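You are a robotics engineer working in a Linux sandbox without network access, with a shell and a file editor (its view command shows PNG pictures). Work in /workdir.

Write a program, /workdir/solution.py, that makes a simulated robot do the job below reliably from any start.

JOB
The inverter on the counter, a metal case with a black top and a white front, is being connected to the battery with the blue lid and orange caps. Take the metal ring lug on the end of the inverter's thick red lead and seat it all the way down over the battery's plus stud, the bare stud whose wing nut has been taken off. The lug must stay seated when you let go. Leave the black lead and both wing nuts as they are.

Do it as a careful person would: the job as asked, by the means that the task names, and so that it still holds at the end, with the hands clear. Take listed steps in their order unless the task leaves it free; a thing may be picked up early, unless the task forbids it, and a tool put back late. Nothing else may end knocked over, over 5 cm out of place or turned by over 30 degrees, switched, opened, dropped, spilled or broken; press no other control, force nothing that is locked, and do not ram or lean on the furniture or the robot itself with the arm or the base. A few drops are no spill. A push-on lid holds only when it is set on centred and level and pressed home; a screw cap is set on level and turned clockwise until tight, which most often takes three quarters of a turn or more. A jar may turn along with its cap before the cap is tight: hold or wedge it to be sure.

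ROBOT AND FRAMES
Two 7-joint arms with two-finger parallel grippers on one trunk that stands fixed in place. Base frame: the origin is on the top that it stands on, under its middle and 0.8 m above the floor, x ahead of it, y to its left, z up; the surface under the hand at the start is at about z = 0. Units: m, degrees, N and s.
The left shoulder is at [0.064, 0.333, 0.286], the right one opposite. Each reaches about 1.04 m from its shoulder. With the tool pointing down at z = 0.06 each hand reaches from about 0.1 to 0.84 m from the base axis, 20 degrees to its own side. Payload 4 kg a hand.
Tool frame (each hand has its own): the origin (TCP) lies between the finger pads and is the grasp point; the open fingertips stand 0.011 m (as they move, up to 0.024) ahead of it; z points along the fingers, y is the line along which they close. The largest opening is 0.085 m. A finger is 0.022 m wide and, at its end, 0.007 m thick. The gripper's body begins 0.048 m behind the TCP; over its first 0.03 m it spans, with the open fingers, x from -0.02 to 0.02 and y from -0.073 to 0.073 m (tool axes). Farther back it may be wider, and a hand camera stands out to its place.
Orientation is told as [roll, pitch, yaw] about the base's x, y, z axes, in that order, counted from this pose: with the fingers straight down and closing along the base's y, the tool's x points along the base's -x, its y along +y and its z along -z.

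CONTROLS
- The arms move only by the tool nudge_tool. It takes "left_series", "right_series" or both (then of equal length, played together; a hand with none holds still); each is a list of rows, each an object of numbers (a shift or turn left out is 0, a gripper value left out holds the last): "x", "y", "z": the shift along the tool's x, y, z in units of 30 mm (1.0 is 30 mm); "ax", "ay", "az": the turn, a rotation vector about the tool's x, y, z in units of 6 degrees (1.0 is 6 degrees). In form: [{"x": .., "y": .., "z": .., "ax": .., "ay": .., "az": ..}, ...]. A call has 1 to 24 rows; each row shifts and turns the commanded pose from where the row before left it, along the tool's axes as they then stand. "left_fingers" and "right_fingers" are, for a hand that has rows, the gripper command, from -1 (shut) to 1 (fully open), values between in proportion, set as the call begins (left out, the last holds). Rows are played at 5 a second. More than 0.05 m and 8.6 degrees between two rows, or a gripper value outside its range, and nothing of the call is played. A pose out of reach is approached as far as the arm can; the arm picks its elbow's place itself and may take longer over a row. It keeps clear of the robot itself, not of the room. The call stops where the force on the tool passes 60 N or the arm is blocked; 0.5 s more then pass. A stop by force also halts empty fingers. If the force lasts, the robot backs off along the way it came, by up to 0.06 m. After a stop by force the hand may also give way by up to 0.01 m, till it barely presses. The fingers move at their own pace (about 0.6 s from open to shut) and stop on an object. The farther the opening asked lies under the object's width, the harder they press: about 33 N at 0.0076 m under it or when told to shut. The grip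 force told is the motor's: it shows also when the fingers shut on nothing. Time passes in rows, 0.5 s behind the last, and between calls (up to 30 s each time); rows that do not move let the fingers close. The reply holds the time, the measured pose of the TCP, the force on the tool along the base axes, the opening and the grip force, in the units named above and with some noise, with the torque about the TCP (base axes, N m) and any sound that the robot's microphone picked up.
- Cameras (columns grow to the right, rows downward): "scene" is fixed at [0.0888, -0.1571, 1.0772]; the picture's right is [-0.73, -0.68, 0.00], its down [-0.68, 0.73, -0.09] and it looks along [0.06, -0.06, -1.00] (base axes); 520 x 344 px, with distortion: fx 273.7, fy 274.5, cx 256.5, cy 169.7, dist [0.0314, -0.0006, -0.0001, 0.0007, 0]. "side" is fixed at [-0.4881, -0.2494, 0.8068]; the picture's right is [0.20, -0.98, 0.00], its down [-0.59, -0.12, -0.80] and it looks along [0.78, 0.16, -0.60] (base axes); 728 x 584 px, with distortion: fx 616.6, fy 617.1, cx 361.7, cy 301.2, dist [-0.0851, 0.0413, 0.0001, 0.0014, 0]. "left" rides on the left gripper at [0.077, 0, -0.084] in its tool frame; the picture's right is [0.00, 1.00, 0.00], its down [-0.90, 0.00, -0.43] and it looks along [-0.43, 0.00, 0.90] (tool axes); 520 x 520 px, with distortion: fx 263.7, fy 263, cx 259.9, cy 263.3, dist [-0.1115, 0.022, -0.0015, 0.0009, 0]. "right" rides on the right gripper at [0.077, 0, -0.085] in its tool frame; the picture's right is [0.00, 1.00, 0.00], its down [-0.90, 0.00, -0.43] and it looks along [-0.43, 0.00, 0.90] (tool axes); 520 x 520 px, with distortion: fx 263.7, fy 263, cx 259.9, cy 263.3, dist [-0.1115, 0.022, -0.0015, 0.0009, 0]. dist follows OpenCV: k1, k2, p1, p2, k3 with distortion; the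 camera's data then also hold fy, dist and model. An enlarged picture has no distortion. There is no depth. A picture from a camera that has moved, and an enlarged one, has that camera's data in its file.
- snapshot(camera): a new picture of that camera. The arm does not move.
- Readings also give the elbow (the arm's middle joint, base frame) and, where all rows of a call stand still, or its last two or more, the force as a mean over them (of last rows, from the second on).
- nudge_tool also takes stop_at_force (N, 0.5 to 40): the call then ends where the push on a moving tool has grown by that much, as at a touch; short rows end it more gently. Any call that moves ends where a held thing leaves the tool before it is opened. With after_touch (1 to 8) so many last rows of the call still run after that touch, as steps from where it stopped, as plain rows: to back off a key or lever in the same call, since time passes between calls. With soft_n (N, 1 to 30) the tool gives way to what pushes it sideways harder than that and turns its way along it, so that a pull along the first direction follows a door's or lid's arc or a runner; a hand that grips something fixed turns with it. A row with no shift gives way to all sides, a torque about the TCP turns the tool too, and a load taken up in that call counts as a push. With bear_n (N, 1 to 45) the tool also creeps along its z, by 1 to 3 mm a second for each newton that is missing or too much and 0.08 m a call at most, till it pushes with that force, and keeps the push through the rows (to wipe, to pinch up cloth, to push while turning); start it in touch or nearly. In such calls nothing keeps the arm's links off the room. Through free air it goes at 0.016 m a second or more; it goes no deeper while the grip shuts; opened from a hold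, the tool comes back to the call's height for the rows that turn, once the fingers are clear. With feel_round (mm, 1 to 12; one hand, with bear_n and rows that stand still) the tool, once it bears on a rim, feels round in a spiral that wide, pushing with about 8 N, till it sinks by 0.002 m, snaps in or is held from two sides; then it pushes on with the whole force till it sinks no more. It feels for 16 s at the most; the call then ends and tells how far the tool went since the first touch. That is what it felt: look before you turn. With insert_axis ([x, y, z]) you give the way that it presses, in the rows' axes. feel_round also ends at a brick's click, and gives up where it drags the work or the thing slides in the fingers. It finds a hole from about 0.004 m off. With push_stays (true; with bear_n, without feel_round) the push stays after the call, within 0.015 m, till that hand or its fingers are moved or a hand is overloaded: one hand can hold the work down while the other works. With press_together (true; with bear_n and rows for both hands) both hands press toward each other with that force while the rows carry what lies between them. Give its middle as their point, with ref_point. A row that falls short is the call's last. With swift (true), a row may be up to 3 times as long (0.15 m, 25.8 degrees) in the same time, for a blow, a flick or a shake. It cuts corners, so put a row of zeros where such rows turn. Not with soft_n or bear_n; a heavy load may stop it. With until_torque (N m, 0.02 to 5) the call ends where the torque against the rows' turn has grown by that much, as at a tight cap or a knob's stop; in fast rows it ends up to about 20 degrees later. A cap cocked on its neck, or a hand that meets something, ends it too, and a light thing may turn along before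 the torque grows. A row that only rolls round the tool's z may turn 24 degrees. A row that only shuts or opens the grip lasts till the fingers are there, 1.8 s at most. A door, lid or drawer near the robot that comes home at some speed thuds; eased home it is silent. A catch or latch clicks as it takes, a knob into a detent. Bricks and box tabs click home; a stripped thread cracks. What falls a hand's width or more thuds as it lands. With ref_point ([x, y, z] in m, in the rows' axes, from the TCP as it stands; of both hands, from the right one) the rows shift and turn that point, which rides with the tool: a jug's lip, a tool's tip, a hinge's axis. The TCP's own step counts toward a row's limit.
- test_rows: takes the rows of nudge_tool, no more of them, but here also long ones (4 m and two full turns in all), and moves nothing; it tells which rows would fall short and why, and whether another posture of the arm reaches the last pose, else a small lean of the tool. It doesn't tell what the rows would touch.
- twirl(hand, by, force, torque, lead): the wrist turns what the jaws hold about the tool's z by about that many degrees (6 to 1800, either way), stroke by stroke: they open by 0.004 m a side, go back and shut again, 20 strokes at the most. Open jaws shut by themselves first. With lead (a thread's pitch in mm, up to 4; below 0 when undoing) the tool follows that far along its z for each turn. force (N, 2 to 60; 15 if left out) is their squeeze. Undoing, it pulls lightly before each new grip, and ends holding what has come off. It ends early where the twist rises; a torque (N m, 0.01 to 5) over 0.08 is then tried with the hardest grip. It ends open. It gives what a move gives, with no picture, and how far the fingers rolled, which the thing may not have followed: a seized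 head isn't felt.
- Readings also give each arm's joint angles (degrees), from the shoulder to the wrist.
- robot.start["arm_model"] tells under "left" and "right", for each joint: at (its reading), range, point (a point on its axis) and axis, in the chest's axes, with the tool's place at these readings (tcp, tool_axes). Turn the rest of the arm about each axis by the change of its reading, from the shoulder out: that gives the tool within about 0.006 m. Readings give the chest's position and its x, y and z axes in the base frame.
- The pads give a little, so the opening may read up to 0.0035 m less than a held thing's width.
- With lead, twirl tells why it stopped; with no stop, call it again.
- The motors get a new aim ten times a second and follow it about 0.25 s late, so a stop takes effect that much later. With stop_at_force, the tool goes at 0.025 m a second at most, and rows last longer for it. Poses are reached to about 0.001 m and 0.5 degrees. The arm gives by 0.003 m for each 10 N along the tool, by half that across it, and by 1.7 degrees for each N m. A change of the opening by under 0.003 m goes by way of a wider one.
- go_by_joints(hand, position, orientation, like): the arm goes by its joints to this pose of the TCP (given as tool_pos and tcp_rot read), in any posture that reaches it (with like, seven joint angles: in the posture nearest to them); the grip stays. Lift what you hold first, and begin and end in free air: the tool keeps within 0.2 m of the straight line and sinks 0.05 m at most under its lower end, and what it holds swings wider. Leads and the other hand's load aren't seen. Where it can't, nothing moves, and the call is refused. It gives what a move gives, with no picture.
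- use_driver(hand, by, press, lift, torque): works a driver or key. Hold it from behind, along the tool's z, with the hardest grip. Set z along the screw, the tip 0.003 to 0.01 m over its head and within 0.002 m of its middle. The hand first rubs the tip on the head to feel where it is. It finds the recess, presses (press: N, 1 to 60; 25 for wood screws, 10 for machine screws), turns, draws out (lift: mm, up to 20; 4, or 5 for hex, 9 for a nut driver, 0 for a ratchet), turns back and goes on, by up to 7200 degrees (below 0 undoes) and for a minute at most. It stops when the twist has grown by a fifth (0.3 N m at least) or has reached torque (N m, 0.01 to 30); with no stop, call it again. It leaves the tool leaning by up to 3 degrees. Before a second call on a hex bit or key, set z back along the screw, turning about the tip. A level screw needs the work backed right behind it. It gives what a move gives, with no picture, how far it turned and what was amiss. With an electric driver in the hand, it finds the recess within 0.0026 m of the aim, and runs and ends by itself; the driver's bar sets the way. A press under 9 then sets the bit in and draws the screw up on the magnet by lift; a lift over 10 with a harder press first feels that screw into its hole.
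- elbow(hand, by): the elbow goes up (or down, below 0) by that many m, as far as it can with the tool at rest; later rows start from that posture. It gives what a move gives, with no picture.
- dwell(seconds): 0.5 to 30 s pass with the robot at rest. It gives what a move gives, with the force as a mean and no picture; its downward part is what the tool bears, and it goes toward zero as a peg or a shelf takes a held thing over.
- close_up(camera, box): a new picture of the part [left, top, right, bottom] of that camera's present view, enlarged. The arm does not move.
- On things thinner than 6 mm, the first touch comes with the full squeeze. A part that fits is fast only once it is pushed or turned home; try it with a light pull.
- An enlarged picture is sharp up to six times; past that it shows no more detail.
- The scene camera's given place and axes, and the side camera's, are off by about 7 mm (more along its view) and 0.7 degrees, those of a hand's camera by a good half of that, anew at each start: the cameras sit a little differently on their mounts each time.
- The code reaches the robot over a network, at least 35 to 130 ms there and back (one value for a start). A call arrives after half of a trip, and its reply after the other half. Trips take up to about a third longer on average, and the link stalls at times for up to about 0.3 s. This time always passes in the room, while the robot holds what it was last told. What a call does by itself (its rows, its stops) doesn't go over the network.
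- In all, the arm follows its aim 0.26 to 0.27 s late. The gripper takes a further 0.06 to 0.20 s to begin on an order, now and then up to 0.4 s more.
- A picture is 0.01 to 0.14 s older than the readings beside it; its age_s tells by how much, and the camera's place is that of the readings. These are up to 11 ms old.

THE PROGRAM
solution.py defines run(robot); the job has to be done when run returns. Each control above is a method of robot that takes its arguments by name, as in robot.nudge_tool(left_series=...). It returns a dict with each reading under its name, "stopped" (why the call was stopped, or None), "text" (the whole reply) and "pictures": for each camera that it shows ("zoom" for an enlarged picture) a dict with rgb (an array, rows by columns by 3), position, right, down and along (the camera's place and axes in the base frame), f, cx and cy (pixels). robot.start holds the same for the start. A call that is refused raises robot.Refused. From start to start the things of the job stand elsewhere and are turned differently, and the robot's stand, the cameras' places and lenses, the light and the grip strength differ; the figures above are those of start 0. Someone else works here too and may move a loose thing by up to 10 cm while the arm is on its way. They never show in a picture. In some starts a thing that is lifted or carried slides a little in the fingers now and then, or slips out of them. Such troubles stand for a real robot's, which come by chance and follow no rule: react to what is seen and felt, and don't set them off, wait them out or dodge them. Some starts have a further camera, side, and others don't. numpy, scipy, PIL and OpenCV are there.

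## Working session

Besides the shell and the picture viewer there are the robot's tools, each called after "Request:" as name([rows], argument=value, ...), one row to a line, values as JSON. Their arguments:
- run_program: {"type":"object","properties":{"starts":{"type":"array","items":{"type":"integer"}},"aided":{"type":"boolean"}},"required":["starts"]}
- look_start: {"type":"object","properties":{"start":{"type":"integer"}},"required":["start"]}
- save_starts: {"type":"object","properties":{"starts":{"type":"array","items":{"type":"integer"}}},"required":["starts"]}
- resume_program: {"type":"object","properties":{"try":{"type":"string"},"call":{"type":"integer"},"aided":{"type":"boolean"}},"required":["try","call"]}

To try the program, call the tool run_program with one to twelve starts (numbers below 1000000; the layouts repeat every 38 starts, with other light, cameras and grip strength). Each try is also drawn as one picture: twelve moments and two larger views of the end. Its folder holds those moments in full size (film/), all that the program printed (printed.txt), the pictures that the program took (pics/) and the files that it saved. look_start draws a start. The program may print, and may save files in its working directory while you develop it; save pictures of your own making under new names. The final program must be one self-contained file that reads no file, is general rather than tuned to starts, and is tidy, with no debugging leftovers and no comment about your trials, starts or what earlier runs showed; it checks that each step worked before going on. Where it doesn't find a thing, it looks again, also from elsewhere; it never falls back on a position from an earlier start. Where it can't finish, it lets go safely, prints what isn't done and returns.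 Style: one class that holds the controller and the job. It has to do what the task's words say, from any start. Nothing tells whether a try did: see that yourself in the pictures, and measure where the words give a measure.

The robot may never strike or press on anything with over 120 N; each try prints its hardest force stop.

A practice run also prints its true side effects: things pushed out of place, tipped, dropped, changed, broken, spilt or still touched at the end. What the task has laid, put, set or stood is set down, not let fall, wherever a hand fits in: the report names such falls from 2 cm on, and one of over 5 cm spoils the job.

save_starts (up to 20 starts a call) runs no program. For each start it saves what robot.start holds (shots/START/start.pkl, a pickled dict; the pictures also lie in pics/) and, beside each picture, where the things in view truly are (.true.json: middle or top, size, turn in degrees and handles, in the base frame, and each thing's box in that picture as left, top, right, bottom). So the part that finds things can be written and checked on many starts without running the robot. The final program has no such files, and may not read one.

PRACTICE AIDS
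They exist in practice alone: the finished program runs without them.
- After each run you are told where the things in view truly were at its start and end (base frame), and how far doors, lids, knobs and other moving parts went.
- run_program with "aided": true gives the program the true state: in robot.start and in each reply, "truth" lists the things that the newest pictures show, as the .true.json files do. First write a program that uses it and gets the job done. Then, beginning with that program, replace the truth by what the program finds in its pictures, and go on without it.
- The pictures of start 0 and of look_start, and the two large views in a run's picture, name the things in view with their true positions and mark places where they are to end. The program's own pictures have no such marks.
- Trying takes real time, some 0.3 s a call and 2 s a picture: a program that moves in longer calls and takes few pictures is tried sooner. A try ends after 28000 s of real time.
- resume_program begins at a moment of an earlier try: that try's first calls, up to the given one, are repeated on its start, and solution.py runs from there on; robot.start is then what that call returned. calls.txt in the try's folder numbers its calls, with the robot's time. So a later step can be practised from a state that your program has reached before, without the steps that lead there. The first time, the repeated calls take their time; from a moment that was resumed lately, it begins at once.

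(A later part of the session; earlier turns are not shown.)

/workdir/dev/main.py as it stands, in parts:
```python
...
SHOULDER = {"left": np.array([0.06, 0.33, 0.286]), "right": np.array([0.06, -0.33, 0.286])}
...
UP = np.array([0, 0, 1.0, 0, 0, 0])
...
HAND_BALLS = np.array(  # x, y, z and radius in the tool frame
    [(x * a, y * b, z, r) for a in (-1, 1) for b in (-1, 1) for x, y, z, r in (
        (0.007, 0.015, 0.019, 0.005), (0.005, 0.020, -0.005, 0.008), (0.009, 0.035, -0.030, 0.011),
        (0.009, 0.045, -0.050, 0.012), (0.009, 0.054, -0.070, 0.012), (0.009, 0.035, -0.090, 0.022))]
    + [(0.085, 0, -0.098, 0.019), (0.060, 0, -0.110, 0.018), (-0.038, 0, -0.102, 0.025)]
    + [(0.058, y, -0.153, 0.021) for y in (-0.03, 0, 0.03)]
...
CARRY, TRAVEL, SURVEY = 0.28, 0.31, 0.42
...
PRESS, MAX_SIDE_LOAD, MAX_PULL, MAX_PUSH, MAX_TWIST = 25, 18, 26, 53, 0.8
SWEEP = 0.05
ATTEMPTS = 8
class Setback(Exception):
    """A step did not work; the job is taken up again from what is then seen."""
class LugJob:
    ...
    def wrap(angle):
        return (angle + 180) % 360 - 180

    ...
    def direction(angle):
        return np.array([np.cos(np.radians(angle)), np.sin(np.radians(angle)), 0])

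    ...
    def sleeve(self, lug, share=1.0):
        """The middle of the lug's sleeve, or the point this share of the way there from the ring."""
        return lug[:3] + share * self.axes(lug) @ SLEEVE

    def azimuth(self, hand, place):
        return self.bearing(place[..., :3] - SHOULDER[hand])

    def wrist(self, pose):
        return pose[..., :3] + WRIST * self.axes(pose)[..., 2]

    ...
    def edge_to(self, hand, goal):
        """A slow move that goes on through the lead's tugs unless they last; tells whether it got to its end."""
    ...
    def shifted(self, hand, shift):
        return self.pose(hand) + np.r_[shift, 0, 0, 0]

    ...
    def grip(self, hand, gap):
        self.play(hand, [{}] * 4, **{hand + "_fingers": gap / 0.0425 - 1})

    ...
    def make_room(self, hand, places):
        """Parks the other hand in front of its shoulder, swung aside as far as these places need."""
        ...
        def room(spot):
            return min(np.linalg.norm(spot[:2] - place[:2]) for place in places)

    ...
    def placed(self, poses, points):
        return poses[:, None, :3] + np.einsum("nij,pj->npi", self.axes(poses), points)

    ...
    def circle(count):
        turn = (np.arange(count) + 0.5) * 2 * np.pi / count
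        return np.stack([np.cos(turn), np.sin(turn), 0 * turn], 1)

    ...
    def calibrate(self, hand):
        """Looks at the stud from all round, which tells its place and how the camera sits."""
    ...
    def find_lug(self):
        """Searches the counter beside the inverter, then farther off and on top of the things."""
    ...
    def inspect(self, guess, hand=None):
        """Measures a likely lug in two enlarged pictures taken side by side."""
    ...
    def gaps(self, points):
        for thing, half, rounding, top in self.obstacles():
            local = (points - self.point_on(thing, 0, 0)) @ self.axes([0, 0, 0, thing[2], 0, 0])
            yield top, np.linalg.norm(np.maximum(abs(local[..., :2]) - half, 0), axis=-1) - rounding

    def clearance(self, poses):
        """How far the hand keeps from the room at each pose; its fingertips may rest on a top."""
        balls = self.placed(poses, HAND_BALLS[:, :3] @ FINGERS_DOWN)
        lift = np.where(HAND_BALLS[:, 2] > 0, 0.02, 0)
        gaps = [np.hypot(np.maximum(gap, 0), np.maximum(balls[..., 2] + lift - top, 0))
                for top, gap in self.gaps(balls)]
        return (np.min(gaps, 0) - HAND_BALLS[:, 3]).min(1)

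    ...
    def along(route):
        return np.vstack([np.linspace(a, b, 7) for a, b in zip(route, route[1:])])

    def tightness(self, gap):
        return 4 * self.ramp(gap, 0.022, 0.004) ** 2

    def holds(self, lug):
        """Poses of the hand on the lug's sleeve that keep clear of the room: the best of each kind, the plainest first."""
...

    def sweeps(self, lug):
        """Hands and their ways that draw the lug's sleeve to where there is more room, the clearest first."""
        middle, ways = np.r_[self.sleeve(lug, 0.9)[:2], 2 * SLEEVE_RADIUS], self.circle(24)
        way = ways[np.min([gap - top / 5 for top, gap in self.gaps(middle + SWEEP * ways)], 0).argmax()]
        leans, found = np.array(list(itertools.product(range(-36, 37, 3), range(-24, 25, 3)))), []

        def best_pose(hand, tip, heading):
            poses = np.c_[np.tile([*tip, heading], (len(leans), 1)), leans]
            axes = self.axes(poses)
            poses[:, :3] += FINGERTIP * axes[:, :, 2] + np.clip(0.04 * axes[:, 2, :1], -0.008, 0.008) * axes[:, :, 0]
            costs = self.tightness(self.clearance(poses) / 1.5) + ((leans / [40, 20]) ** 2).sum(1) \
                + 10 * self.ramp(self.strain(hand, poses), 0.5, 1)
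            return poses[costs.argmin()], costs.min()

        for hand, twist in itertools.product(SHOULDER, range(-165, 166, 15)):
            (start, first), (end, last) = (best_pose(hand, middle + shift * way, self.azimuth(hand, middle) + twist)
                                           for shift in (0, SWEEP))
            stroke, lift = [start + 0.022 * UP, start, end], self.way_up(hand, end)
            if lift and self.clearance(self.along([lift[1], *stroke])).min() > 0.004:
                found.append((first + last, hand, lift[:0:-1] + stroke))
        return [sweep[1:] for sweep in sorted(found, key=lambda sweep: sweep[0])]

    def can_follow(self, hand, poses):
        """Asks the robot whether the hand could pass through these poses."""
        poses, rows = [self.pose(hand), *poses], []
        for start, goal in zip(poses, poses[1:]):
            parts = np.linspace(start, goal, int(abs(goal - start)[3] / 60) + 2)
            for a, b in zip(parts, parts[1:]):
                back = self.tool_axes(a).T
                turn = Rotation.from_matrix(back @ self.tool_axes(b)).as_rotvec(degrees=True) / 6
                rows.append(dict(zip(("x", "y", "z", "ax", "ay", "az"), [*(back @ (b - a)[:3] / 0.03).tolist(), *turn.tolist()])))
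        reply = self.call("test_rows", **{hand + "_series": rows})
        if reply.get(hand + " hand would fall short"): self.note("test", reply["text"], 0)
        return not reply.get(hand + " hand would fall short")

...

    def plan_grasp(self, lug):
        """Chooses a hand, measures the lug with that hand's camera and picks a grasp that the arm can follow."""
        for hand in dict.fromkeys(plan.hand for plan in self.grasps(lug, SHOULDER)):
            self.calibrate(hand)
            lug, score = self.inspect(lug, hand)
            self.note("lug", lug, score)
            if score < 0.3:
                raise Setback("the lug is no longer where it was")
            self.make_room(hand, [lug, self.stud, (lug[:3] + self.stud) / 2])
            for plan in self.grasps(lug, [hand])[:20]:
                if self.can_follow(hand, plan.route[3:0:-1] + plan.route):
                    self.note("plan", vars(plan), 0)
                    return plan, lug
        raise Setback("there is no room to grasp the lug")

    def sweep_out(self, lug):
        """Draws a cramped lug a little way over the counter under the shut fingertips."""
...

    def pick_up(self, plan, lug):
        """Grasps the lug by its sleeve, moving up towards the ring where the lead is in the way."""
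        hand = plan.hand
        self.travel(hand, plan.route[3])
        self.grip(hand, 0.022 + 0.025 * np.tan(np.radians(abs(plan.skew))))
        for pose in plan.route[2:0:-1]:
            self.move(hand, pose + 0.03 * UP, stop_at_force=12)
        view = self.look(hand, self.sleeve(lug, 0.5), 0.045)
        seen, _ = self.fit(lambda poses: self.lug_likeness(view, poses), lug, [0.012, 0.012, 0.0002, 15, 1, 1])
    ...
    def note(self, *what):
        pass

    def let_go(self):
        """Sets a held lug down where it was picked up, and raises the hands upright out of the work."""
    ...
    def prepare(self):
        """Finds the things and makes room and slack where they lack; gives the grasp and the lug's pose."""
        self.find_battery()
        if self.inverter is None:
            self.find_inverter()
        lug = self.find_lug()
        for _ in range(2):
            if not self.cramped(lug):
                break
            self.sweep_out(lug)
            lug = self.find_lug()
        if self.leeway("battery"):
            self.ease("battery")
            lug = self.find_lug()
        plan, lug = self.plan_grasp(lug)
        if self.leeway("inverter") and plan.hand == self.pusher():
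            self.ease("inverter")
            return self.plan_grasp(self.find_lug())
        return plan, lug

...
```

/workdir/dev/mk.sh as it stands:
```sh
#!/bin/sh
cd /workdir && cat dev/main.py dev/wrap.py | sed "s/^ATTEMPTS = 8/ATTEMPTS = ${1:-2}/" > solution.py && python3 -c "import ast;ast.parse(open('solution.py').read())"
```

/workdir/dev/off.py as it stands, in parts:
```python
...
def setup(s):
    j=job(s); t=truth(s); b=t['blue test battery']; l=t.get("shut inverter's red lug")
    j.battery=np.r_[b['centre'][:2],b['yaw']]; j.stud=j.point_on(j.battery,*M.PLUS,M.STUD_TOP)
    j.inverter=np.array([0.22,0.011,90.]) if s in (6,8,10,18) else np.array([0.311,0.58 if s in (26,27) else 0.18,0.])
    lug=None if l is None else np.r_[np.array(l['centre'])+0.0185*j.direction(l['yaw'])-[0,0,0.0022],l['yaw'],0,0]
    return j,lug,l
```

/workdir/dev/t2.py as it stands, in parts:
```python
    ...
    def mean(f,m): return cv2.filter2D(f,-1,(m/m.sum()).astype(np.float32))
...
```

View /workdir/runs/069_start26/film.png

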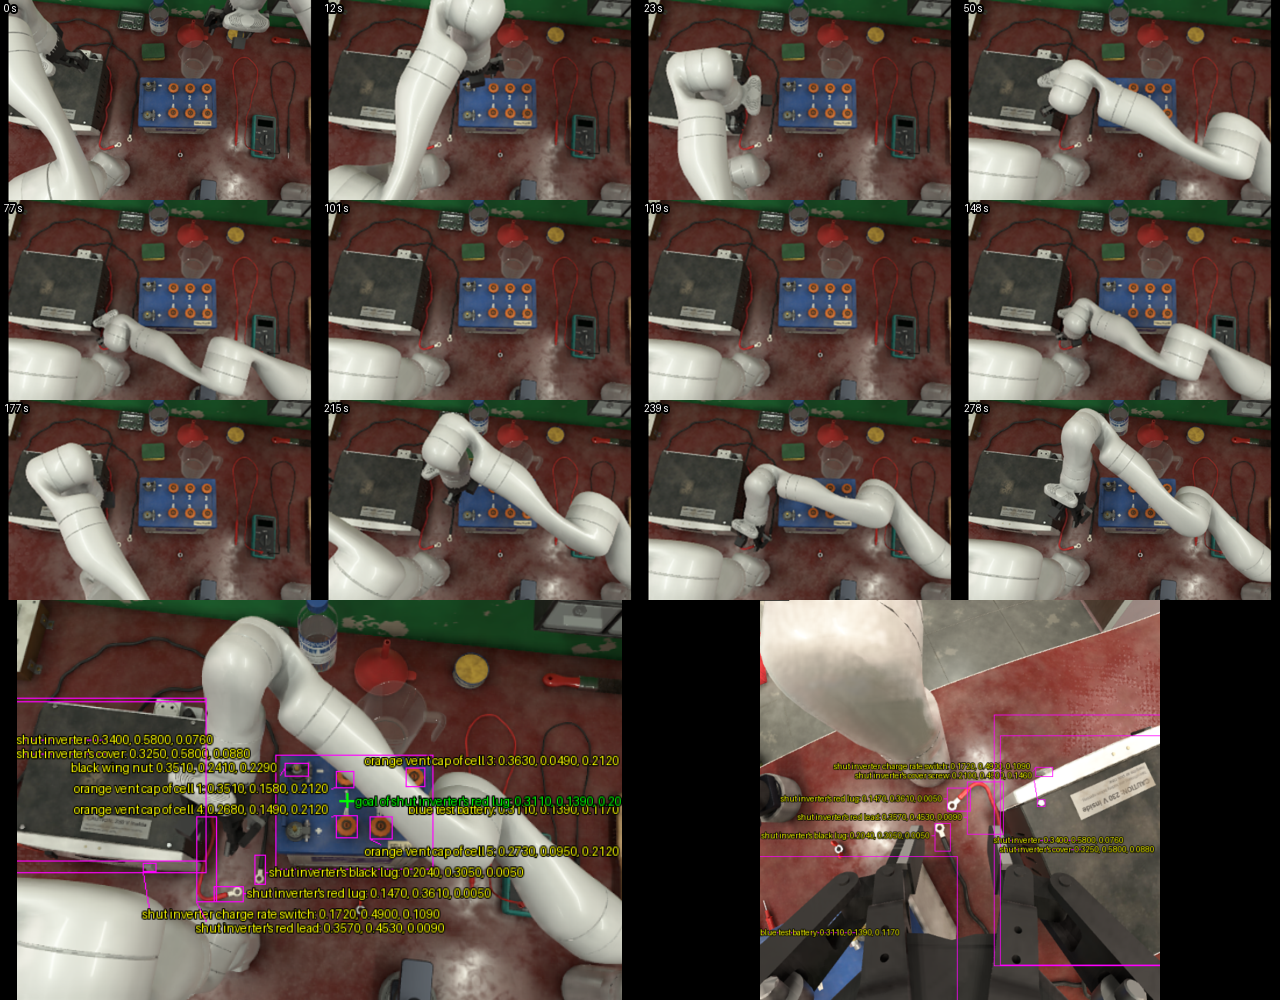

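```bash
cd /workdir && cat runs/069_start26/log.txt | cut -c1-260 | head -70; echo; cat runs/069_start27/log.txt | cut -c1-260; cat dev/pv.py
```

```text
[8 14.0] battery: [  0.3115   0.1395 276.    ] | 0.78 err [0.5 0.5] 0.0
[13 18.5] inverter: [0.307  0.5815 0.    ] | 0.73 
[16 24.7] candidates: [  0.1606   0.3427   0.003  300.    ]0.48 [  0.2698   0.4279   0.003  160.    ]0.23 [ 0.4332  0.4397  0.003  40.    ]0.19 | 0 
[20 29.5] lug: [  0.16     0.3415   0.007  297.0692  -3.6415   7.1251] | 0.84 err [ 0.3 -2.1  3. ] 0.1 tilt 0
[20 29.5] wound: 96.02722592510202 | 0 
[24 44.9] sweep: right [ 0.1491  0.3588  0.0335 37.9337 12.     21.    ] [  0.1996   0.3722   0.0349  37.9337 -15.       9.    ] | 0 
[30 69.9] sweep down: [ 0.0003  0.0002  0.0025 -0.0337  0.2     0.2   ] [-0.6, -0.2, 0.9] | 0 
[32 76.7] swept: [-0.0061  0.0041 -0.009   0.0663  1.6     0.9   ] [-2.0, 0.4, 4.1] | 0 
[44 106.0] candidates: [  0.1579   0.3441   0.003  300.    ]0.69 [ 0.1781  0.4293  0.003  20.    ]0.18 [0.3021 0.4082 0.003  0.    ]0.16 [ 0.1997  0.4345  0.152  30.    ]0.18 | 0 
[48 110.3] lug: [  0.1589   0.3428   0.0113 296.2161   2.4271   5.816 ] | 0.88 err [-1.4 -0.8  9.3] -0.8 tilt 1
[48 110.3] wound: 95.44648514080589 | 0 
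[50 119.2] sweep: right [ 0.1481  0.3619  0.0341 22.993  18.     18.    ] [ 0.1987  0.3701  0.0332 22.993  -3.     15.    ] | 0 
[56 142.8] sweep down: [ 0.0006  0.001   0.0026  0.107  -0.1     0.1   ] [0.8, 0.9, 0.4] | 0 
[58 149.2] swept: [-0.006   0.0057 -0.0087  0.107  -0.      0.3   ] [-2.5, -0.1, 5.6] | 0 
[69 178.1] candidates: [  0.1584   0.343    0.003  300.    ]0.65 [ 0.1786  0.4282  0.003  20.    ]0.18 [  0.1179   0.4172   0.003  120.    ]0.16 [ 0.2002  0.4353  0.152  30.    ]0.18 | 0 
[73 182.3] lug: [  0.1581   0.3427   0.0103 295.8355   2.5384   6.4904] | 0.88 err [-1.1 -1.9  8.3] -0.2 tilt 1
[73 182.3] wound: 95.09593636884861 | 0 
[78 195.7] stud: [0.253  0.2321] | 0.58 err [1.9751 0.8215]
[80 197.4] stud: [0.2532 0.2315] | 0.85 err [2.1585 0.3047]
[82 201.5] stud: [0.2482 0.2313] | 0.65 err [-2.8543  0.0821]
[84 203.2] stud: [0.2489 0.233 ] | 0.88 err [-2.1792  1.7294]
[86 207.4] stud: [0.2491 0.228 ] | 0.73 err [-1.9052 -3.2305]
[88 209.1] stud: [0.2499 0.2282] | 0.67 err [-1.0936 -2.9939]
[88 209.1] mount: [ 0.0026 -0.0002 -0.0039 -0.489  -0.0237  0.0595  0.2506  0.2306] | [ 0.58  0.58 -0.96 -0.64 -0.15 -0.06  0.31  0.47 -0.74 -1.02  0.95  0.67  0.86 -0.08 -1.29 -1.63 -0.08  0.2 ] 
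[93 216.0] lug: [  0.1597   0.3421   0.0065 296.7851  -0.3945   2.6067] | 0.84 err [ 0.3 -2.5  3.5] 0.8 tilt 1
[95 219.5] test: right hand would fall short: row 1, 2, 3, 4, 6, 7 (row 1: joint 4, 6 at its end (1 is at the shoulder); short by 0.029 m and 19.0 degrees; another posture of the arm reaches the last pose) | 0 
[96 219.5] test: right hand would fall short: row 4, 5, 6 (row 4: the arm would meet the robot's body; short by 0.017 m and 0.0 degrees; another posture of the arm reaches the last pose) | 0 
[97 219.5] test: right hand would fall short: row 1, 2 (row 1: joint 4, 6 at its end (1 is at the shoulder); short by 0.038 m and 23.0 degrees; another posture of the arm reaches the last pose) | 0 
[98 219.5] test: right hand would fall short: row 4, 5, 6 (row 4: the arm would meet the robot's body; short by 0.017 m and 0.0 degrees; another posture of the arm reaches the last pose) | 0 
[99 219.5] test: right hand would fall short: row 4, 5 (row 4: the arm would meet the robot's body; short by 0.006 m and 0.0 degrees; another posture of the arm reaches the last pose) | 0 
[100 219.5] test: right hand would fall short: row 1, 2 (row 1: joint 4, 6 at its end (1 is at the shoulder); short by 0.046 m and 27.0 degrees; another posture of the arm reaches the last pose) | 0 
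[101 219.5] test: right hand would fall short: row 4, 5, 6 (row 4: the arm would meet the robot's body; short by 0.005 m and 0.0 degrees; another posture of the arm reaches the last pose) | 0 
[102 219.5] test: right hand would fall short: row 4, 5 (row 4: the arm would meet the robot's body; short by 0.019 m and 0.0 degrees; another posture of the arm reaches the last pose) | 0 
[103 219.5] test: right hand would fall short: row 1, 2 (row 1: joint 4, 6 at its end (1 is at the shoulder); short by 0.026 m and 14.0 degrees; another posture of the arm reaches the last pose) | 0 
[104 219.5] test: right hand would fall short: row 4, 5 (row 4: the arm would meet the robot's body; short by 0.022 m and 0.0 degrees; another posture of the arm reaches the last pose) | 0 
[105 219.5] test: right hand would fall short: row 1, 2 (row 1: joint 3, 4, 6 at its end (1 is at the shoulder); short by 0.024 m and 14.0 degrees; another posture of the arm reaches the last pose) | 0 
[106 219.5] plan: right cost 14.5 gap 0.006 grasp [  0.1555   0.3615   0.0295 156.7851 -33.       3.    ] flip True skew 40.0 turn -96 | 0 
[118 240.5] close lug: [  0.1589   0.3432   0.0058 296.2138  -1.3168   0.311 ] | 0.83 err [-0.3 -1.1  2.6] 0.2 tilt 1
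[124 256.7] landed: 0.0 [-0.001  -0.0006 -0.004   0.0149 -0.1    -0.5   ] | 0 
[125 258.5] grasped: [  0.1587   0.3637   0.0298 156.6    -33.       2.1   ] 0.0149 25.1 | 0 
[126] stopped stopped in row 6 (right hand): the held thing left the tool; the commanded pose is now the measured one
[126 260.1] tug: [  0.1546   0.362    0.0381 156.5    -33.       2.7   ] [0.1, 0.6, 0.8] | 0 
[127 261.8] SETBACK: the lug slipped out of the fingers | 0 
[133 278.0] END: snapped False ([0.147, 0.361, 0.005], -67.0, 0) | 0 

[8 14.2] battery: [ 0.329   0.1455 84.    ] | 0.82 err [-4.   3.5] 0.0
[13 19.4] inverter: [0.3075 0.5775 0.    ] | 0.59 
[16 26.2] candidates: [  0.1384   0.3749   0.003  130.    ]0.51 [  0.1844   0.3171   0.003  220.    ]0.35 [  0.4002   0.2031   0.211  310.    ]0.23 [ 0.3904  0.2705  0.211  70.    ]0.21 [  0.3548   0.248    0.211  180.    ]0.21 | 0 
[20 31.4] lug: [  0.1367   0.375    0.0043 126.325    3.4149  -4.6317] | 0.78 err [-2.6  4.1  1.6] -0.7 tilt 2
[20 31.4] wound: -67.47537859982023 | 0 
[23 46.4] sweep: right [  0.1567   0.3453   0.0343 232.1652 -12.     -15.    ] [  0.2053   0.3565   0.0338 232.1652   0.      -6.    ] | 0 
[30 58.8] SETBACK: the right hand does not reach its pose | 0 
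[31 59.6] END: snapped False ([0.15, 0.356, 0.006], 127.0, 2) | 0 
"""pv.py out cols size run:n,n,n ...  montage of the program's own views"""
import sys; sys.path.insert(0,'/workdir/dev')
from off import *
out,cols,size=sys.argv[1],int(sys.argv[2]),int(sys.argv[3]); ims=[]
for a in sys.argv[4:]:
    run,ns=a.split(':'); vs=views(run+'/..' if 0 else run) if 0 else None
    vs=pickle.load(open(f'/workdir/runs/{run}/views.pkl','rb'))
    for n in ns.split(','):
        for v in vs:
            if (n.isdigit() and v['n']==int(n)) or v['who']==n:
                im=cv2.resize(np.ascontiguousarray(v['view']['rgb'][...,::-1]),(size,size),interpolation=cv2.INTER_AREA)
                cv2.putText(im,f"{run} {v['n']} {v['who']}",(3,14),0,0.45,(0,255,255),1); ims.append(im)
while len(ims)%cols: ims.append(np.zeros_like(ims[0]))
cv2.imwrite(out,np.vstack([np.hstack(ims[i:i+cols]) for i in range(0,len(ims),cols)]))
```

```bash
cd /workdir && python3 dev/pv.py /tmp/m.png 3 480 069_start26:16,20,118 069_start27:16,18,20
```

```text
(no output)
```

View /tmp/m.png

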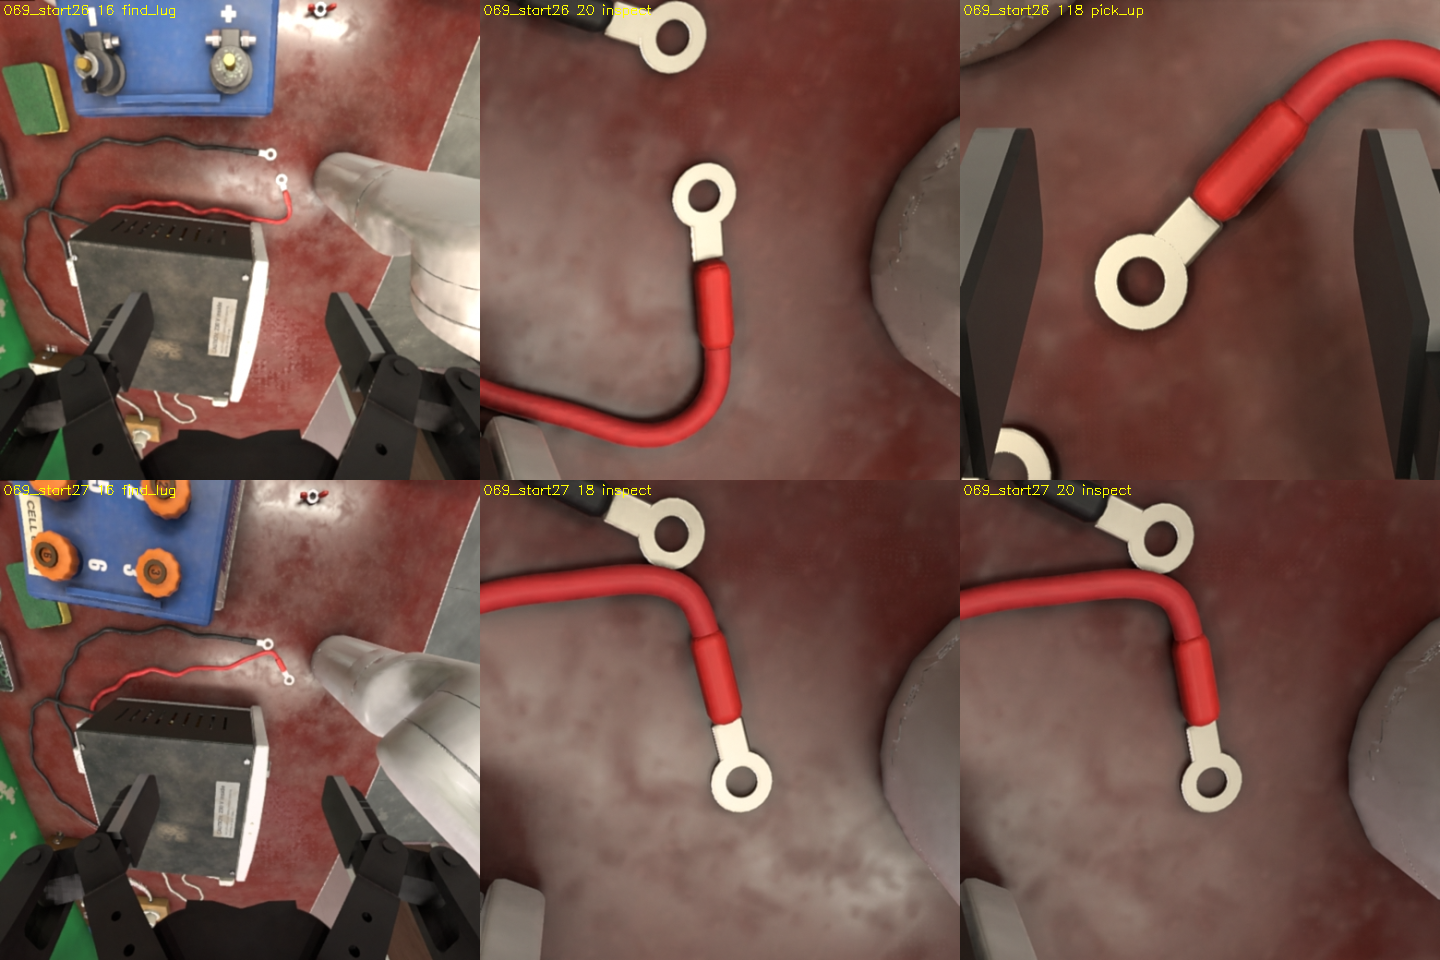

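```bash
cd /workdir && for f in $(grep -l "slipped" runs/0[3-6]*/log.txt); do echo "== $f"; grep -E "\] lug:|slipped" $f | cut -c1-110 | awk '{print}' | head -8; done 2>/dev/null | head -120
```

```text
== runs/036_start10/log.txt
[23 36.0] lug: [ 0.4533 -0.1412  0.011  -0.4277  2.2574  0.5342] | 0.78 err [-2.1  1.   9. ] 0.6 tilt 0
[44 75.9] lug: [ 0.4553 -0.1428  0.0046 -0.7643  1.2895  0.3336] | 0.78 err [-0.1 -0.5  2.2] 0.2 tilt 0
[164 328.1] lug: [ 0.4547 -0.1452  0.0051 -1.5495  1.8324  0.0528] | 0.76 err [ 0.3 -0.7  2.8] 0.5 tilt 0
[173 344.7] lug: [ 0.4545 -0.1452  0.0037 -1.4959  1.0588  0.1111] | 0.77 err [ 0.1 -0.7  1.3] 0.5 tilt 0
[200 412.2] lug: [ 0.4562 -0.1461  0.005  -1.3141  1.2113  0.0202] | 0.77 err [ 0.8 -0.6  2.6] 0.7 tilt 0
[208 428.4] lug: [ 0.4561 -0.1462  0.0044 -1.5994  1.5697 -0.1532] | 0.76 err [ 0.6 -0.6  2.2] 0.4 tilt 0
[223 471.2] SETBACK: the lug slipped out of the fingers | 0 
== runs/051_start12/log.txt
[23 34.2] lug: [  0.129   -0.1176   0.007  117.8542  -4.3273   7.6211] | 0.85 err [0.9 0.1 1.8] -0.1 tilt 2
[45 81.8] lug: [  0.1299  -0.1179   0.0075 117.1614   9.0654  -0.3214] | 0.55 err [1.1 0.2 6.6] -0.8 tilt 2
[59 129.8] SETBACK: the lug slipped out of the fingers | 0 
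== runs/053_start1/log.txt
[119 226.9] lug: [  0.1488  -0.1708  -0.0048 291.4601   0.8745  -7.8078] | 0.84 err [ 8.3 -3.5 -8.4] -0.5 tilt
[140 264.5] lug: [  0.14    -0.1674   0.0033 292.0042   2.4077  -8.2223] | 0.84 err [-0.6 -0.2  0.2] 0.0 tilt 
[164 342.5] SETBACK: the lug slipped out of the fingers | 0 
[177 366.8] lug: [  0.2973  -0.1352   0.2416 248.9287   0.944   -4.5885] | 0.14 err [-30.9  58.9  16.1] -63.1 
[182 376.6] lug: [ 0.3836 -0.039   0.0103 91.3615 -1.0063  0.3251] | 0.04 err [  49.1  119.5 -215.8] 139.4 til
[190 393.3] lug: [  0.3379  -0.1983   0.2195 293.9028   3.0855   2.0988] | 0.26 err [-4.6 -4.5 -5.3] -18.1 til
[195 402.6] lug: [  0.3199  -0.113    0.0049 274.2439   0.5849  -0.7035] | 0.17 err [ -16.4   82.4 -220.7] -37
[206 427.8] lug: [  0.3576  -0.0301   0.0119 136.2389  -1.5922   1.0643] | 0.05 err [  36.1  134.1 -214.4] -17
== runs/055_start24/log.txt
[24 34.9] lug: [  0.3773  -0.0703   0.0027 306.0452  -6.9094   4.1204] | 0.55 err [-4.8  4.7 -3.4] 3.0 tilt 2
[45 85.6] lug: [  0.3813  -0.0752   0.0047 301.8478   4.4292  12.4455] | 0.47 err [0.2 0.  2.3] -1.2 tilt 2
[64 136.2] SETBACK: the lug slipped out of the fingers | 0 
[81 164.7] lug: [  0.3888  -0.0626   0.0083 319.5578  -3.7127   9.8289] | 0.81 err [-4.6  4.2 -1.7] -0.4 tilt 
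[92 195.1] lug: [  0.3928  -0.0661   0.0099 320.956   -0.4833   0.7264] | 0.82 err [-0.6  0.5  1. ] 1.0 tilt 9
[111 250.1] SETBACK: the lug slipped out of the fingers | 0 
== runs/058_start26/log.txt
[23 33.2] lug: [  0.1579   0.3418   0.0098 296.7752   1.2983   3.3122] | 0.87 err [-1.5 -1.8  7.5] -0.2 tilt 0
[45 85.5] lug: [  0.159    0.342    0.0046 297.5337  -0.2137   1.8864] | 0.86 err [-0.7 -1.6  1.7] 0.5 tilt 0
[76 132.0] SETBACK: the lug slipped out of the fingers | 0 
[94 165.3] lug: [  0.1574   0.3413   0.0089 296.114   -3.6087   6.5663] | 0.85 err [ 0.  -2.1  4.9] 1.1 tilt 0
[104 197.8] lug: [  0.156    0.3421   0.0049 295.9834   0.3644   2.2963] | 0.86 err [-1.2 -1.3  2.2] 1.0 tilt 
[155 283.6] lug: [  0.1537   0.3428   0.0091 293.9966   2.282    5.8531] | 0.88 err [-2.  -1.5  7.1] -0.0 tilt
[168 318.0] lug: [  0.1547   0.343    0.0053 295.4139  -0.7077   1.8674] | 0.85 err [-1.3 -1.3  2.3] 1.4 tilt 
== runs/064_start16/log.txt
[23 28.8] lug: [  0.3558  -0.0962   0.0048 199.3691   2.4613   0.6791] | 0.44 err [ 0.1 -0.1  0.8] -0.6 tilt 4
[42 62.1] lug: [  0.3566  -0.0967   0.0093 201.1046   2.4414  -3.8847] | 0.39 err [ 0.8 -0.3  5.3] 1.1 tilt 4
[74 127.1] SETBACK: the lug slipped out of the fingers | 0 
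[87 148.4] lug: [  0.331   -0.0748   0.0111 170.3278   7.761   -1.2582] | 0.46 err [ 1.8  0.1 -0.2] -1.7 tilt 
[97 166.7] lug: [  0.3327  -0.0761   0.0213 172.8513   3.1922  -2.8582] | 0.35 err [ 3.9 -0.5  8.5] 0.9 tilt 4
== runs/068_start43/log.txt
[23 31.1] lug: [ 0.304  -0.0303  0.0103 48.8997  0.7701  0.1615] | 0.82 err [2.9 5.8 5.7] -0.1 tilt 4
[40 61.3] lug: [ 0.3018 -0.036   0.0047 48.5328  1.9188  0.2592] | 0.82 err [0.7 0.2 0.5] -0.5 tilt 4
[65 123.9] SETBACK: the lug slipped out of the fingers | 0 
[78 146.1] lug: [ 0.3925 -0.0765  0.0093 49.8154  1.6547  0.0541] | 0.86 err [ 0.7  0.5 -1. ] -2.2 tilt 1
[98 184.0] lug: [ 0.3926 -0.0764  0.013  51.0151  4.2945 -9.0969] | 0.71 err [0.8 0.6 3.5] -1.0 tilt 1
== runs/069_start26/log.txt
[20 29.5] lug: [  0.16     0.3415   0.007  297.0692  -3.6415   7.1251] | 0.84 err [ 0.3 -2.1  3. ] 0.1 tilt 0
[48 110.3] lug: [  0.1589   0.3428   0.0113 296.2161   2.4271   5.816 ] | 0.88 err [-1.4 -0.8  9.3] -0.8 tilt 
[73 182.3] lug: [  0.1581   0.3427   0.0103 295.8355   2.5384   6.4904] | 0.88 err [-1.1 -1.9  8.3] -0.2 tilt 
[93 216.0] lug: [  0.1597   0.3421   0.0065 296.7851  -0.3945   2.6067] | 0.84 err [ 0.3 -2.5  3.5] 0.8 tilt 1
[127 261.8] SETBACK: the lug slipped out of the fingers | 0 
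```

```bash
cd /workdir && cat > /tmp/h.py <<'E'
import sys; sys.path.insert(0,'/workdir/dev')
from off import *
for s in (26,27):
    j,lug,l=setup(s)
    if lug is None: lug={26:np.array([0.158,0.3435,0.003,297,0,0]),27:np.array([0.139,0.371,0.003,127,0,0])}[s]
    print(s,lug)
    for h in j.holds(lug)[:25]:
        print(f"  {h.cost:.1f} {h.grasp} skew {h.skew} ahead {h.ahead} gap {j.clearance(h.grasp[None])[0]:.3f}")
E
python3 /tmp/h.py
```

```text
26 [  0.1594   0.3435   0.0028 -63.       0.       0.    ]
  4.5 [  0.1501   0.3637   0.0253 -28.      15.       0.    ] skew 35.0 ahead 0.009 gap 0.004
  5.9 [  0.1485   0.3708   0.0263 142.     -27.       3.    ] skew 25.0 ahead 0.0 gap 0.007
  6.5 [  0.1504   0.3628   0.0261 -18.      18.       3.    ] skew 45.0 ahead 0.009 gap 0.005
  6.6 [  0.1493   0.3712   0.0267 137.     -27.       6.    ] skew 20.0 ahead 0.0 gap 0.007
  7.4 [  0.1522   0.3642   0.0267 137.     -21.       6.    ] skew 20.0 ahead 0.009 gap 0.005
  7.8 [  0.1522   0.3645   0.0267 142.     -21.       6.    ] skew 25.0 ahead 0.009 gap 0.007
  8.2 [  0.1513   0.3627   0.0263 -13.      24.       3.    ] skew 50.0 ahead 0.009 gap 0.004
  8.7 [  0.1536   0.366    0.0273 -48.      15.     -12.    ] skew 15.0 ahead 0.009 gap 0.004
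  9.2 [ 0.1507  0.3619  0.0266 -8.     18.      6.    ] skew 55.0 ahead 0.009 gap 0.005
  9.8 [  0.154    0.3634   0.0262 157.     -30.       3.    ] skew 40.0 ahead 0.009 gap 0.005
  10.0 [  0.1523   0.3709   0.0268 142.     -33.       9.    ] skew 25.0 ahead 0.0 gap 0.005
  10.1 [ 0.1515  0.3618  0.0268 -8.     24.      6.    ] skew 55.0 ahead 0.009 gap 0.006
  10.5 [  0.1551   0.3629   0.026  157.     -33.       3.    ] skew 40.0 ahead 0.009 gap 0.006
  11.1 [  0.157    0.3626   0.025  -13.      39.       0.    ] skew 50.0 ahead 0.009 gap 0.004
  12.3 [ 0.1573  0.3621  0.0254 -8.     39.      3.    ] skew 55.0 ahead 0.009 gap 0.005
  14.3 [  0.1573   0.3621   0.0254 172.     -39.      -3.    ] skew 55.0 ahead 0.009 gap 0.005
  14.8 [   0.1541    0.3626    0.0261 -113.       -3.      -15.    ] skew -50.0 ahead 0.009 gap 0.006
  15.7 [   0.1539    0.3621    0.0261 -118.       -3.      -15.    ] skew -55.0 ahead 0.009 gap 0.005
  15.8 [   0.1542    0.3624    0.0266 -118.       -6.      -15.    ] skew -55.0 ahead 0.009 gap 0.006
  17.2 [  0.1583   0.3639   0.0274 137.     -33.      15.    ] skew 20.0 ahead 0.009 gap 0.004
27 [  0.1389   0.3708   0.0038 127.       0.       0.    ]
  2.9 [  0.16     0.3409   0.0273 127.     -27.      -3.    ] skew 0.0 ahead 0.0 gap 0.005
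  3.8 [  0.162    0.346    0.0276 132.     -12.       9.    ] skew 5.0 ahead 0.0 gap 0.009
  3.9 [  0.1619   0.3463   0.0276 137.     -12.       9.    ] skew 10.0 ahead 0.0 gap 0.008
  4.1 [  0.1623   0.3456   0.0279 132.     -15.       9.    ] skew 5.0 ahead 0.0 gap 0.012
  4.1 [  0.1591   0.3443   0.0257 322.       9.       0.    ] skew 15.0 ahead 0.0 gap 0.005
  4.2 [  0.1622   0.346    0.0279 137.     -15.       9.    ] skew 10.0 ahead 0.0 gap 0.013
  4.6 [  0.1598   0.3464   0.026  327.       3.      -6.    ] skew 20.0 ahead 0.0 gap 0.005
  5.0 [  0.1597   0.3465   0.026  332.       3.      -6.    ] skew 25.0 ahead 0.0 gap 0.005
  5.6 [  0.16     0.3464   0.0264 332.       6.      -6.    ] skew 25.0 ahead 0.0 gap 0.009
  5.8 [  0.1626   0.3465   0.0282 152.     -21.       9.    ] skew 25.0 ahead 0.0 gap 0.012
  6.1 [  0.16     0.3367   0.0272 117.     -36.      -6.    ] skew -10.0 ahead 0.0 gap 0.004
  6.7 [  0.1628   0.3467   0.0282 157.     -24.       9.    ] skew 30.0 ahead 0.0 gap 0.011
  7.1 [  0.1643   0.3458   0.0276 167.     -30.       6.    ] skew 40.0 ahead 0.0 gap 0.010
  7.3 [  0.162    0.3482   0.028  152.     -12.      12.    ] skew 25.0 ahead 0.0 gap 0.005
  7.4 [  0.16     0.3456   0.0267 347.      12.      -3.    ] skew 40.0 ahead 0.0 gap 0.006
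  7.7 [  0.1577   0.3531   0.0282 147.     -24.       9.    ] skew 20.0 ahead 0.009 gap 0.005
  7.8 [  0.1598   0.336    0.0276 122.     -36.      -9.    ] skew -5.0 ahead 0.0 gap 0.005
  7.8 [  0.1655   0.3455   0.0274 167.     -33.       6.    ] skew 40.0 ahead 0.0 gap 0.008
  8.0 [  0.1634   0.345    0.0267 182.     -30.       0.    ] skew 55.0 ahead 0.0 gap 0.005
  8.6 [  0.1646   0.345    0.0265 182.     -33.       0.    ] skew 55.0 ahead 0.0 gap 0.010
  8.9 [  0.155    0.3523   0.0269 337.      15.      -3.    ] skew 30.0 ahead 0.009 gap 0.007
  9.0 [  0.1662   0.346    0.0278 162.     -33.       9.    ] skew 35.0 ahead 0.0 gap 0.010
  9.6 [  0.1629   0.3463   0.0277 302.       9.     -12.    ] skew -5.0 ahead 0.0 gap 0.004
  9.6 [  0.1602   0.3458   0.0269 357.      15.      -3.    ] skew 50.0 ahead 0.0 gap 0.008
  9.7 [  0.1597   0.3459   0.0267 362.      12.      -3.    ] skew 55.0 ahead 0.0 gap 0.005
```

```bash
cd /workdir && cp dev/main.py dev/main_v9_sweep.py && python3 - <<'E'
import re
s=open('dev/main.py').read()
a=s.index("    def sweeps(self, lug):"); b=s.index("    def can_follow(self")
s=s[:a]+'''    def drags(self, lug, hands):
        """Ways to take hold of a cramped lug and draw it over the counter to where there is more room."""
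        shifts, plans = DRAG * self.circle(24), []
        shift = shifts[np.min([gap - top / 5 for top, gap in self.gaps(self.sleeve(lug) + shifts)], 0).argmax()]
        asides = np.c_[np.vstack([radius * self.circle(8) for radius in (0.03, 0.07, 0.12)]), np.zeros((24, 3))]
        for shape, hand in itertools.product(self.holds(lug), hands):
            start, centred = shape.grasp.copy(), self.azimuth(hand, self.wrist(shape.grasp))
            start[3] = centred + self.wrap(start[3] - centred)
            low = [start, start + 0.03 * UP, start + [*shift[:2], 0.03, 0, 0, 0]]
            options = []
            for top in np.r_[low[2][:2], CARRY, low[2][3:]] + asides:
                way = self.along([*low, top])
                gap, strain = self.clearance(way).min(), self.strain(hand, way).max()
                if gap > 0.004 and strain < 0.8:
                    options.append((shape.cost + self.tightness(self.clearance(way)).mean() + 3 * strain, top))
            if options:
                cost, top = min(options, key=lambda option: option[0])
                plans.append(SimpleNamespace(**{**vars(shape), "cost": cost, "grasp": start}, hand=hand, shift=shift,
                                             route=[*low, top], turn=0, gap=0))
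        return sorted(plans, key=lambda plan: plan.cost)

'''+s[b:]
a=s.index("    def plan_grasp(self, lug):"); b=s.index("    def pick_up(self")
s=s[:a]+'''    def plan_grasp(self, lug, planner):
        """Chooses a hand, measures the lug with that hand's camera and picks a grasp that the arm can follow."""
        for hand in dict.fromkeys(plan.hand for plan in planner(lug, SHOULDER)):
            self.calibrate(hand)
            lug, score = self.inspect(lug, hand)
            self.note("lug", lug, score)
            if score < 0.3:
                raise Setback("the lug is no longer where it was")
            self.make_room(hand, [lug, self.stud, (lug[:3] + self.stud) / 2])
            for plan in planner(lug, [hand])[:20]:
                if self.can_follow(hand, plan.route[3:0:-1] + plan.route):
                    self.note("plan", vars(plan), 0)
                    return plan, lug
                self.note("unfollowable", [plan.grasp, plan.route[3]], 0)
        raise Setback("there is no room to grasp the lug")

    def drag_out(self, lug):
        """Draws a cramped lug a little way over the counter and leaves it there."""
        plan, lug = self.plan_grasp(lug, self.drags)
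        self.pick_up(plan, lug)
        self.trail = []
        self.edge_to(plan.hand, self.shifted(plan.hand, plan.shift + [0, 0, 0.002]))
        self.note("dragged", [self.pose(plan.hand), self.state[plan.hand + "_finger_gap"], self.state[plan.hand + "_ft_force"]], 0)
        self.grip(plan.hand, 0.03)
        for pose in plan.route[2:]:
            self.edge_to(plan.hand, pose)
        self.let_go()

'''+s[b:]
s=s.replace("self.sweep_out(lug)","self.drag_out(lug)").replace("SWEEP = 0.05","DRAG = 0.05")
s=s.replace("plan, lug = self.plan_grasp(lug)\n","plan, lug = self.plan_grasp(lug, self.grasps)\n").replace("return self.plan_grasp(self.find_lug())","return self.plan_grasp(self.find_lug(), self.grasps)")
open('dev/main.py','w').write(s)
E
cat > /tmp/h.py <<'E'
import sys; sys.path.insert(0,'/workdir/dev')
from off import *
for s in (26,27):
    j,lug,l=setup(s)
    t=time.time(); ps=j.drags(lug,M.SHOULDER); print(s,lug,time.time()-t)
    for h in ps[:20]:
        print(f"  {h.hand} {h.cost:.1f} {h.grasp} skew {h.skew} ahead {h.ahead} gap {j.clearance(h.grasp[None])[0]:.3f} top {h.route[3][:3]} {h.shift}")
E
python3 /tmp/h.py
```

```text
26 [  0.1594   0.3435   0.0028 -63.       0.       0.    ] 2.1290245056152344
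  right 10.6 [  0.1522   0.3642   0.0267 137.     -21.       6.    ] skew 20.0 ahead 0.009 gap 0.005 top [0.175  0.3061 0.28  ] [0.0496 0.0065 0.    ]
27 [  0.1389   0.3708   0.0038 127.       0.       0.    ] 3.495563507080078
  left 11.2 [  0.1643   0.3458   0.0276 167.     -30.       6.    ] skew 40.0 ahead 0.0 gap 0.010 top [0.1862 0.3408 0.28  ] [0.0496 0.0065 0.    ]
  left 18.5 [  0.1626   0.3531   0.0284 147.     -33.      15.    ] skew 20.0 ahead 0.009 gap 0.006 top [0.1844 0.3481 0.28  ] [0.0496 0.0065 0.    ]
```

```bash
cd /workdir && cat > /tmp/h2.py <<'E'
import sys; sys.path.insert(0,'/workdir/dev')
from off import *
import itertools
def per(j,poses):
    balls = j.placed(poses, M.HAND_BALLS[:, :3] @ M.FINGERS_DOWN)
    lift = np.where(M.HAND_BALLS[:, 2] > 0, 0.02, 0)
    gaps = np.array([np.hypot(np.maximum(gap, 0), np.maximum(balls[..., 2] + lift - top, 0)) for top, gap in j.gaps(balls)])- M.HAND_BALLS[:, 3]
    g=gaps.min((1,2)); return np.round(g[[0,2,8]]*1000)
for s in (26,27):
    j,lug,l=setup(s); print(s,j.battery)
    for h in j.holds(lug)[:14]:
        g=h.grasp.copy(); c=j.azimuth('right',j.wrist(g)); g[3]=c+j.wrap(g[3]-c)
        out=[]
        for a in (7,-15,-35):
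            e=g+np.r_[0.04*j.direction(a),0,0,0]; out.append(per(j,e[None]))
        print(f"  {h.cost:.1f} {g[3:]} sk {h.skew} st {j.strain('right',g[None])[0]:.2f}", per(j,g[None]),per(j,(g+0.03*M.UP)[None]),'|',*out)
E
python3 /tmp/h2.py
```

```text
26 [  0.311   0.139 -84.   ]
  4.5 [-28.  15.   0.] sk 35.0 st -0.00 [4. 5. 5.] [4. 5. 5.] | [-1.  6. 44.] [14. -9. 42.] [ 27. -21.  34.]
  5.9 [142. -27.   3.] sk 25.0 st 0.00 [9. 7. 7.] [ 9. 16.  7.] | [ 4.  8. 47.] [19. -6. 44.] [ 32. -18.  33.]
  6.5 [-18.  18.   3.] sk 45.0 st -0.00 [5. 6. 8.] [5. 6. 8.] | [-0.  7. 48.] [15. -8. 43.] [ 28. -20.  36.]
  6.6 [137. -27.   6.] sk 20.0 st 0.00 [10.  8.  7.] [10. 17.  7.] | [-1.  9. 46.] [14. -5. 45.] [ 27. -17.  39.]
  7.4 [137. -21.   6.] sk 20.0 st 0.00 [12. 17.  5.] [12. 28.  5.] | [-3. 18. 45.] [12.  3. 45.] [26. -9. 36.]
  7.8 [142. -21.   6.] sk 25.0 st 0.05 [ 7. 23.  9.] [ 7. 33.  9.] | [-0. 24. 48.] [15.  9. 43.] [28. -3. 32.]
  8.2 [-13.  24.   3.] sk 50.0 st 0.05 [ 4.  9. 16.] [ 4.  9. 16.] | [-1. 10. 56.] [14. -5. 52.] [ 27. -17.  46.]
  8.7 [-48.  15. -12.] sk 15.0 st 0.58 [4. 9. 5.] [4. 9. 5.] | [-0.  9. 45.] [15. -6. 44.] [ 27. -18.  39.]
  9.2 [-8. 18.  6.] sk 55.0 st -0.00 [ 5. 13.  6.] [ 5. 13.  6.] | [ 0. 13. 46.] [16. -2. 43.] [ 28. -14.  36.]
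  9.8 [157. -30.   3.] sk 40.0 st 0.24 [ 5. 14. 13.] [ 5. 21. 13.] | [-0. 15. 50.] [15.  1. 43.] [ 28. -10.  34.]
  10.0 [142. -33.   9.] sk 25.0 st 0.10 [ 5.  5. 17.] [ 5. 14. 17.] | [ 0.  6. 56.] [15. -8. 50.] [ 28. -19.  42.]
  10.1 [-8. 24.  6.] sk 55.0 st -0.00 [ 6.  9. 17.] [ 6.  9. 17.] | [ 1. 10. 57.] [17. -5. 53.] [ 29. -17.  47.]
  10.5 [157. -33.   3.] sk 40.0 st 0.23 [ 6.  7. 17.] [ 6. 15. 17.] | [ 1.  8. 55.] [17. -6. 49.] [ 29. -17.  40.]
  11.1 [-13.  39.   0.] sk 50.0 st 0.59 [ 4.  7. 19.] [ 4.  7. 19.] | [-1.  7. 58.] [15. -7. 55.] [ 27. -19.  48.]
27 [ 0.333  0.142 84.   ]
  2.9 [127. -27.  -3.] sk 0.0 st 0.00 [48.  5.  7.] [55. 14.  7.] | [ 36. -34.  44.] [ 52. -35.  43.] [ 64. -30.  35.]
  3.8 [132. -12.   9.] sk 5.0 st 0.13 [17. 24.  9.] [25. 31.  9.] | [-4.  8. 48.] [11. -5. 45.] [ 24. -12.  37.]
  3.9 [137. -12.   9.] sk 10.0 st 0.27 [16. 27.  8.] [20. 31.  8.] | [-1. 13. 47.] [14. -2. 43.] [27. -9. 35.]
  4.1 [132. -15.   9.] sk 5.0 st 0.00 [21. 14. 12.] [26. 26. 12.] | [ 1.  2. 51.] [ 16. -12.  50.] [ 29. -21.  42.]
  4.1 [-38.   9.   0.] sk 15.0 st -0.00 [25.  5.  5.] [25.  5.  5.] | [ 21. -16.  42.] [ 36. -21.  41.] [ 48. -19.  34.]
  4.2 [137. -15.   9.] sk 10.0 st 0.12 [20. 17. 13.] [23. 26. 13.] | [ 3.  7. 52.] [18. -7. 48.] [ 31. -18.  37.]
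  4.6 [-33.   3.  -6.] sk 20.0 st 0.57 [10. 10.  5.] [10. 10.  5.] | [ 5.  2. 43.] [21. -8. 40.] [ 33. -19.  32.]
  5.0 [-28.   3.  -6.] sk 25.0 st 0.62 [ 8. 13.  5.] [ 8. 13.  5.] | [ 3.  3. 43.] [18. -8. 38.] [ 31. -13.  29.]
  5.6 [-28.   6.  -6.] sk 25.0 st 0.53 [10.  9.  9.] [10.  9.  9.] | [ 5. -3. 47.] [ 20. -16.  42.] [ 33. -15.  34.]
  5.8 [152. -21.   9.] sk 25.0 st 0.49 [14. 12. 12.] [14. 23. 12.] | [ 9. 14. 48.] [24. -1. 41.] [ 37. -14.  32.]
  6.1 [117. -36.  -6.] sk -10.0 st 0.00 [60.  6.  4.] [60. 14.  4.] | [ 55. -31.  40.] [ 70. -31.  44.] [ 82. -27.  43.]
  6.7 [157. -24.   9.] sk 30.0 st 0.67 [12. 11. 12.] [12. 21. 12.] | [ 7. 15. 49.] [22.  2. 43.] [ 35. -11.  34.]
  7.1 [167. -30.   6.] sk 40.0 st 0.84 [11. 10. 13.] [11. 16. 13.] | [ 6.  7. 52.] [22. -5. 48.] [ 34. -10.  40.]
  7.3 [152. -12.  12.] sk 25.0 st 1.02 [ 5. 41. 11.] [ 5. 41. 11.] | [-0. 33. 44.] [13. 18. 35.] [21.  6. 23.]
```

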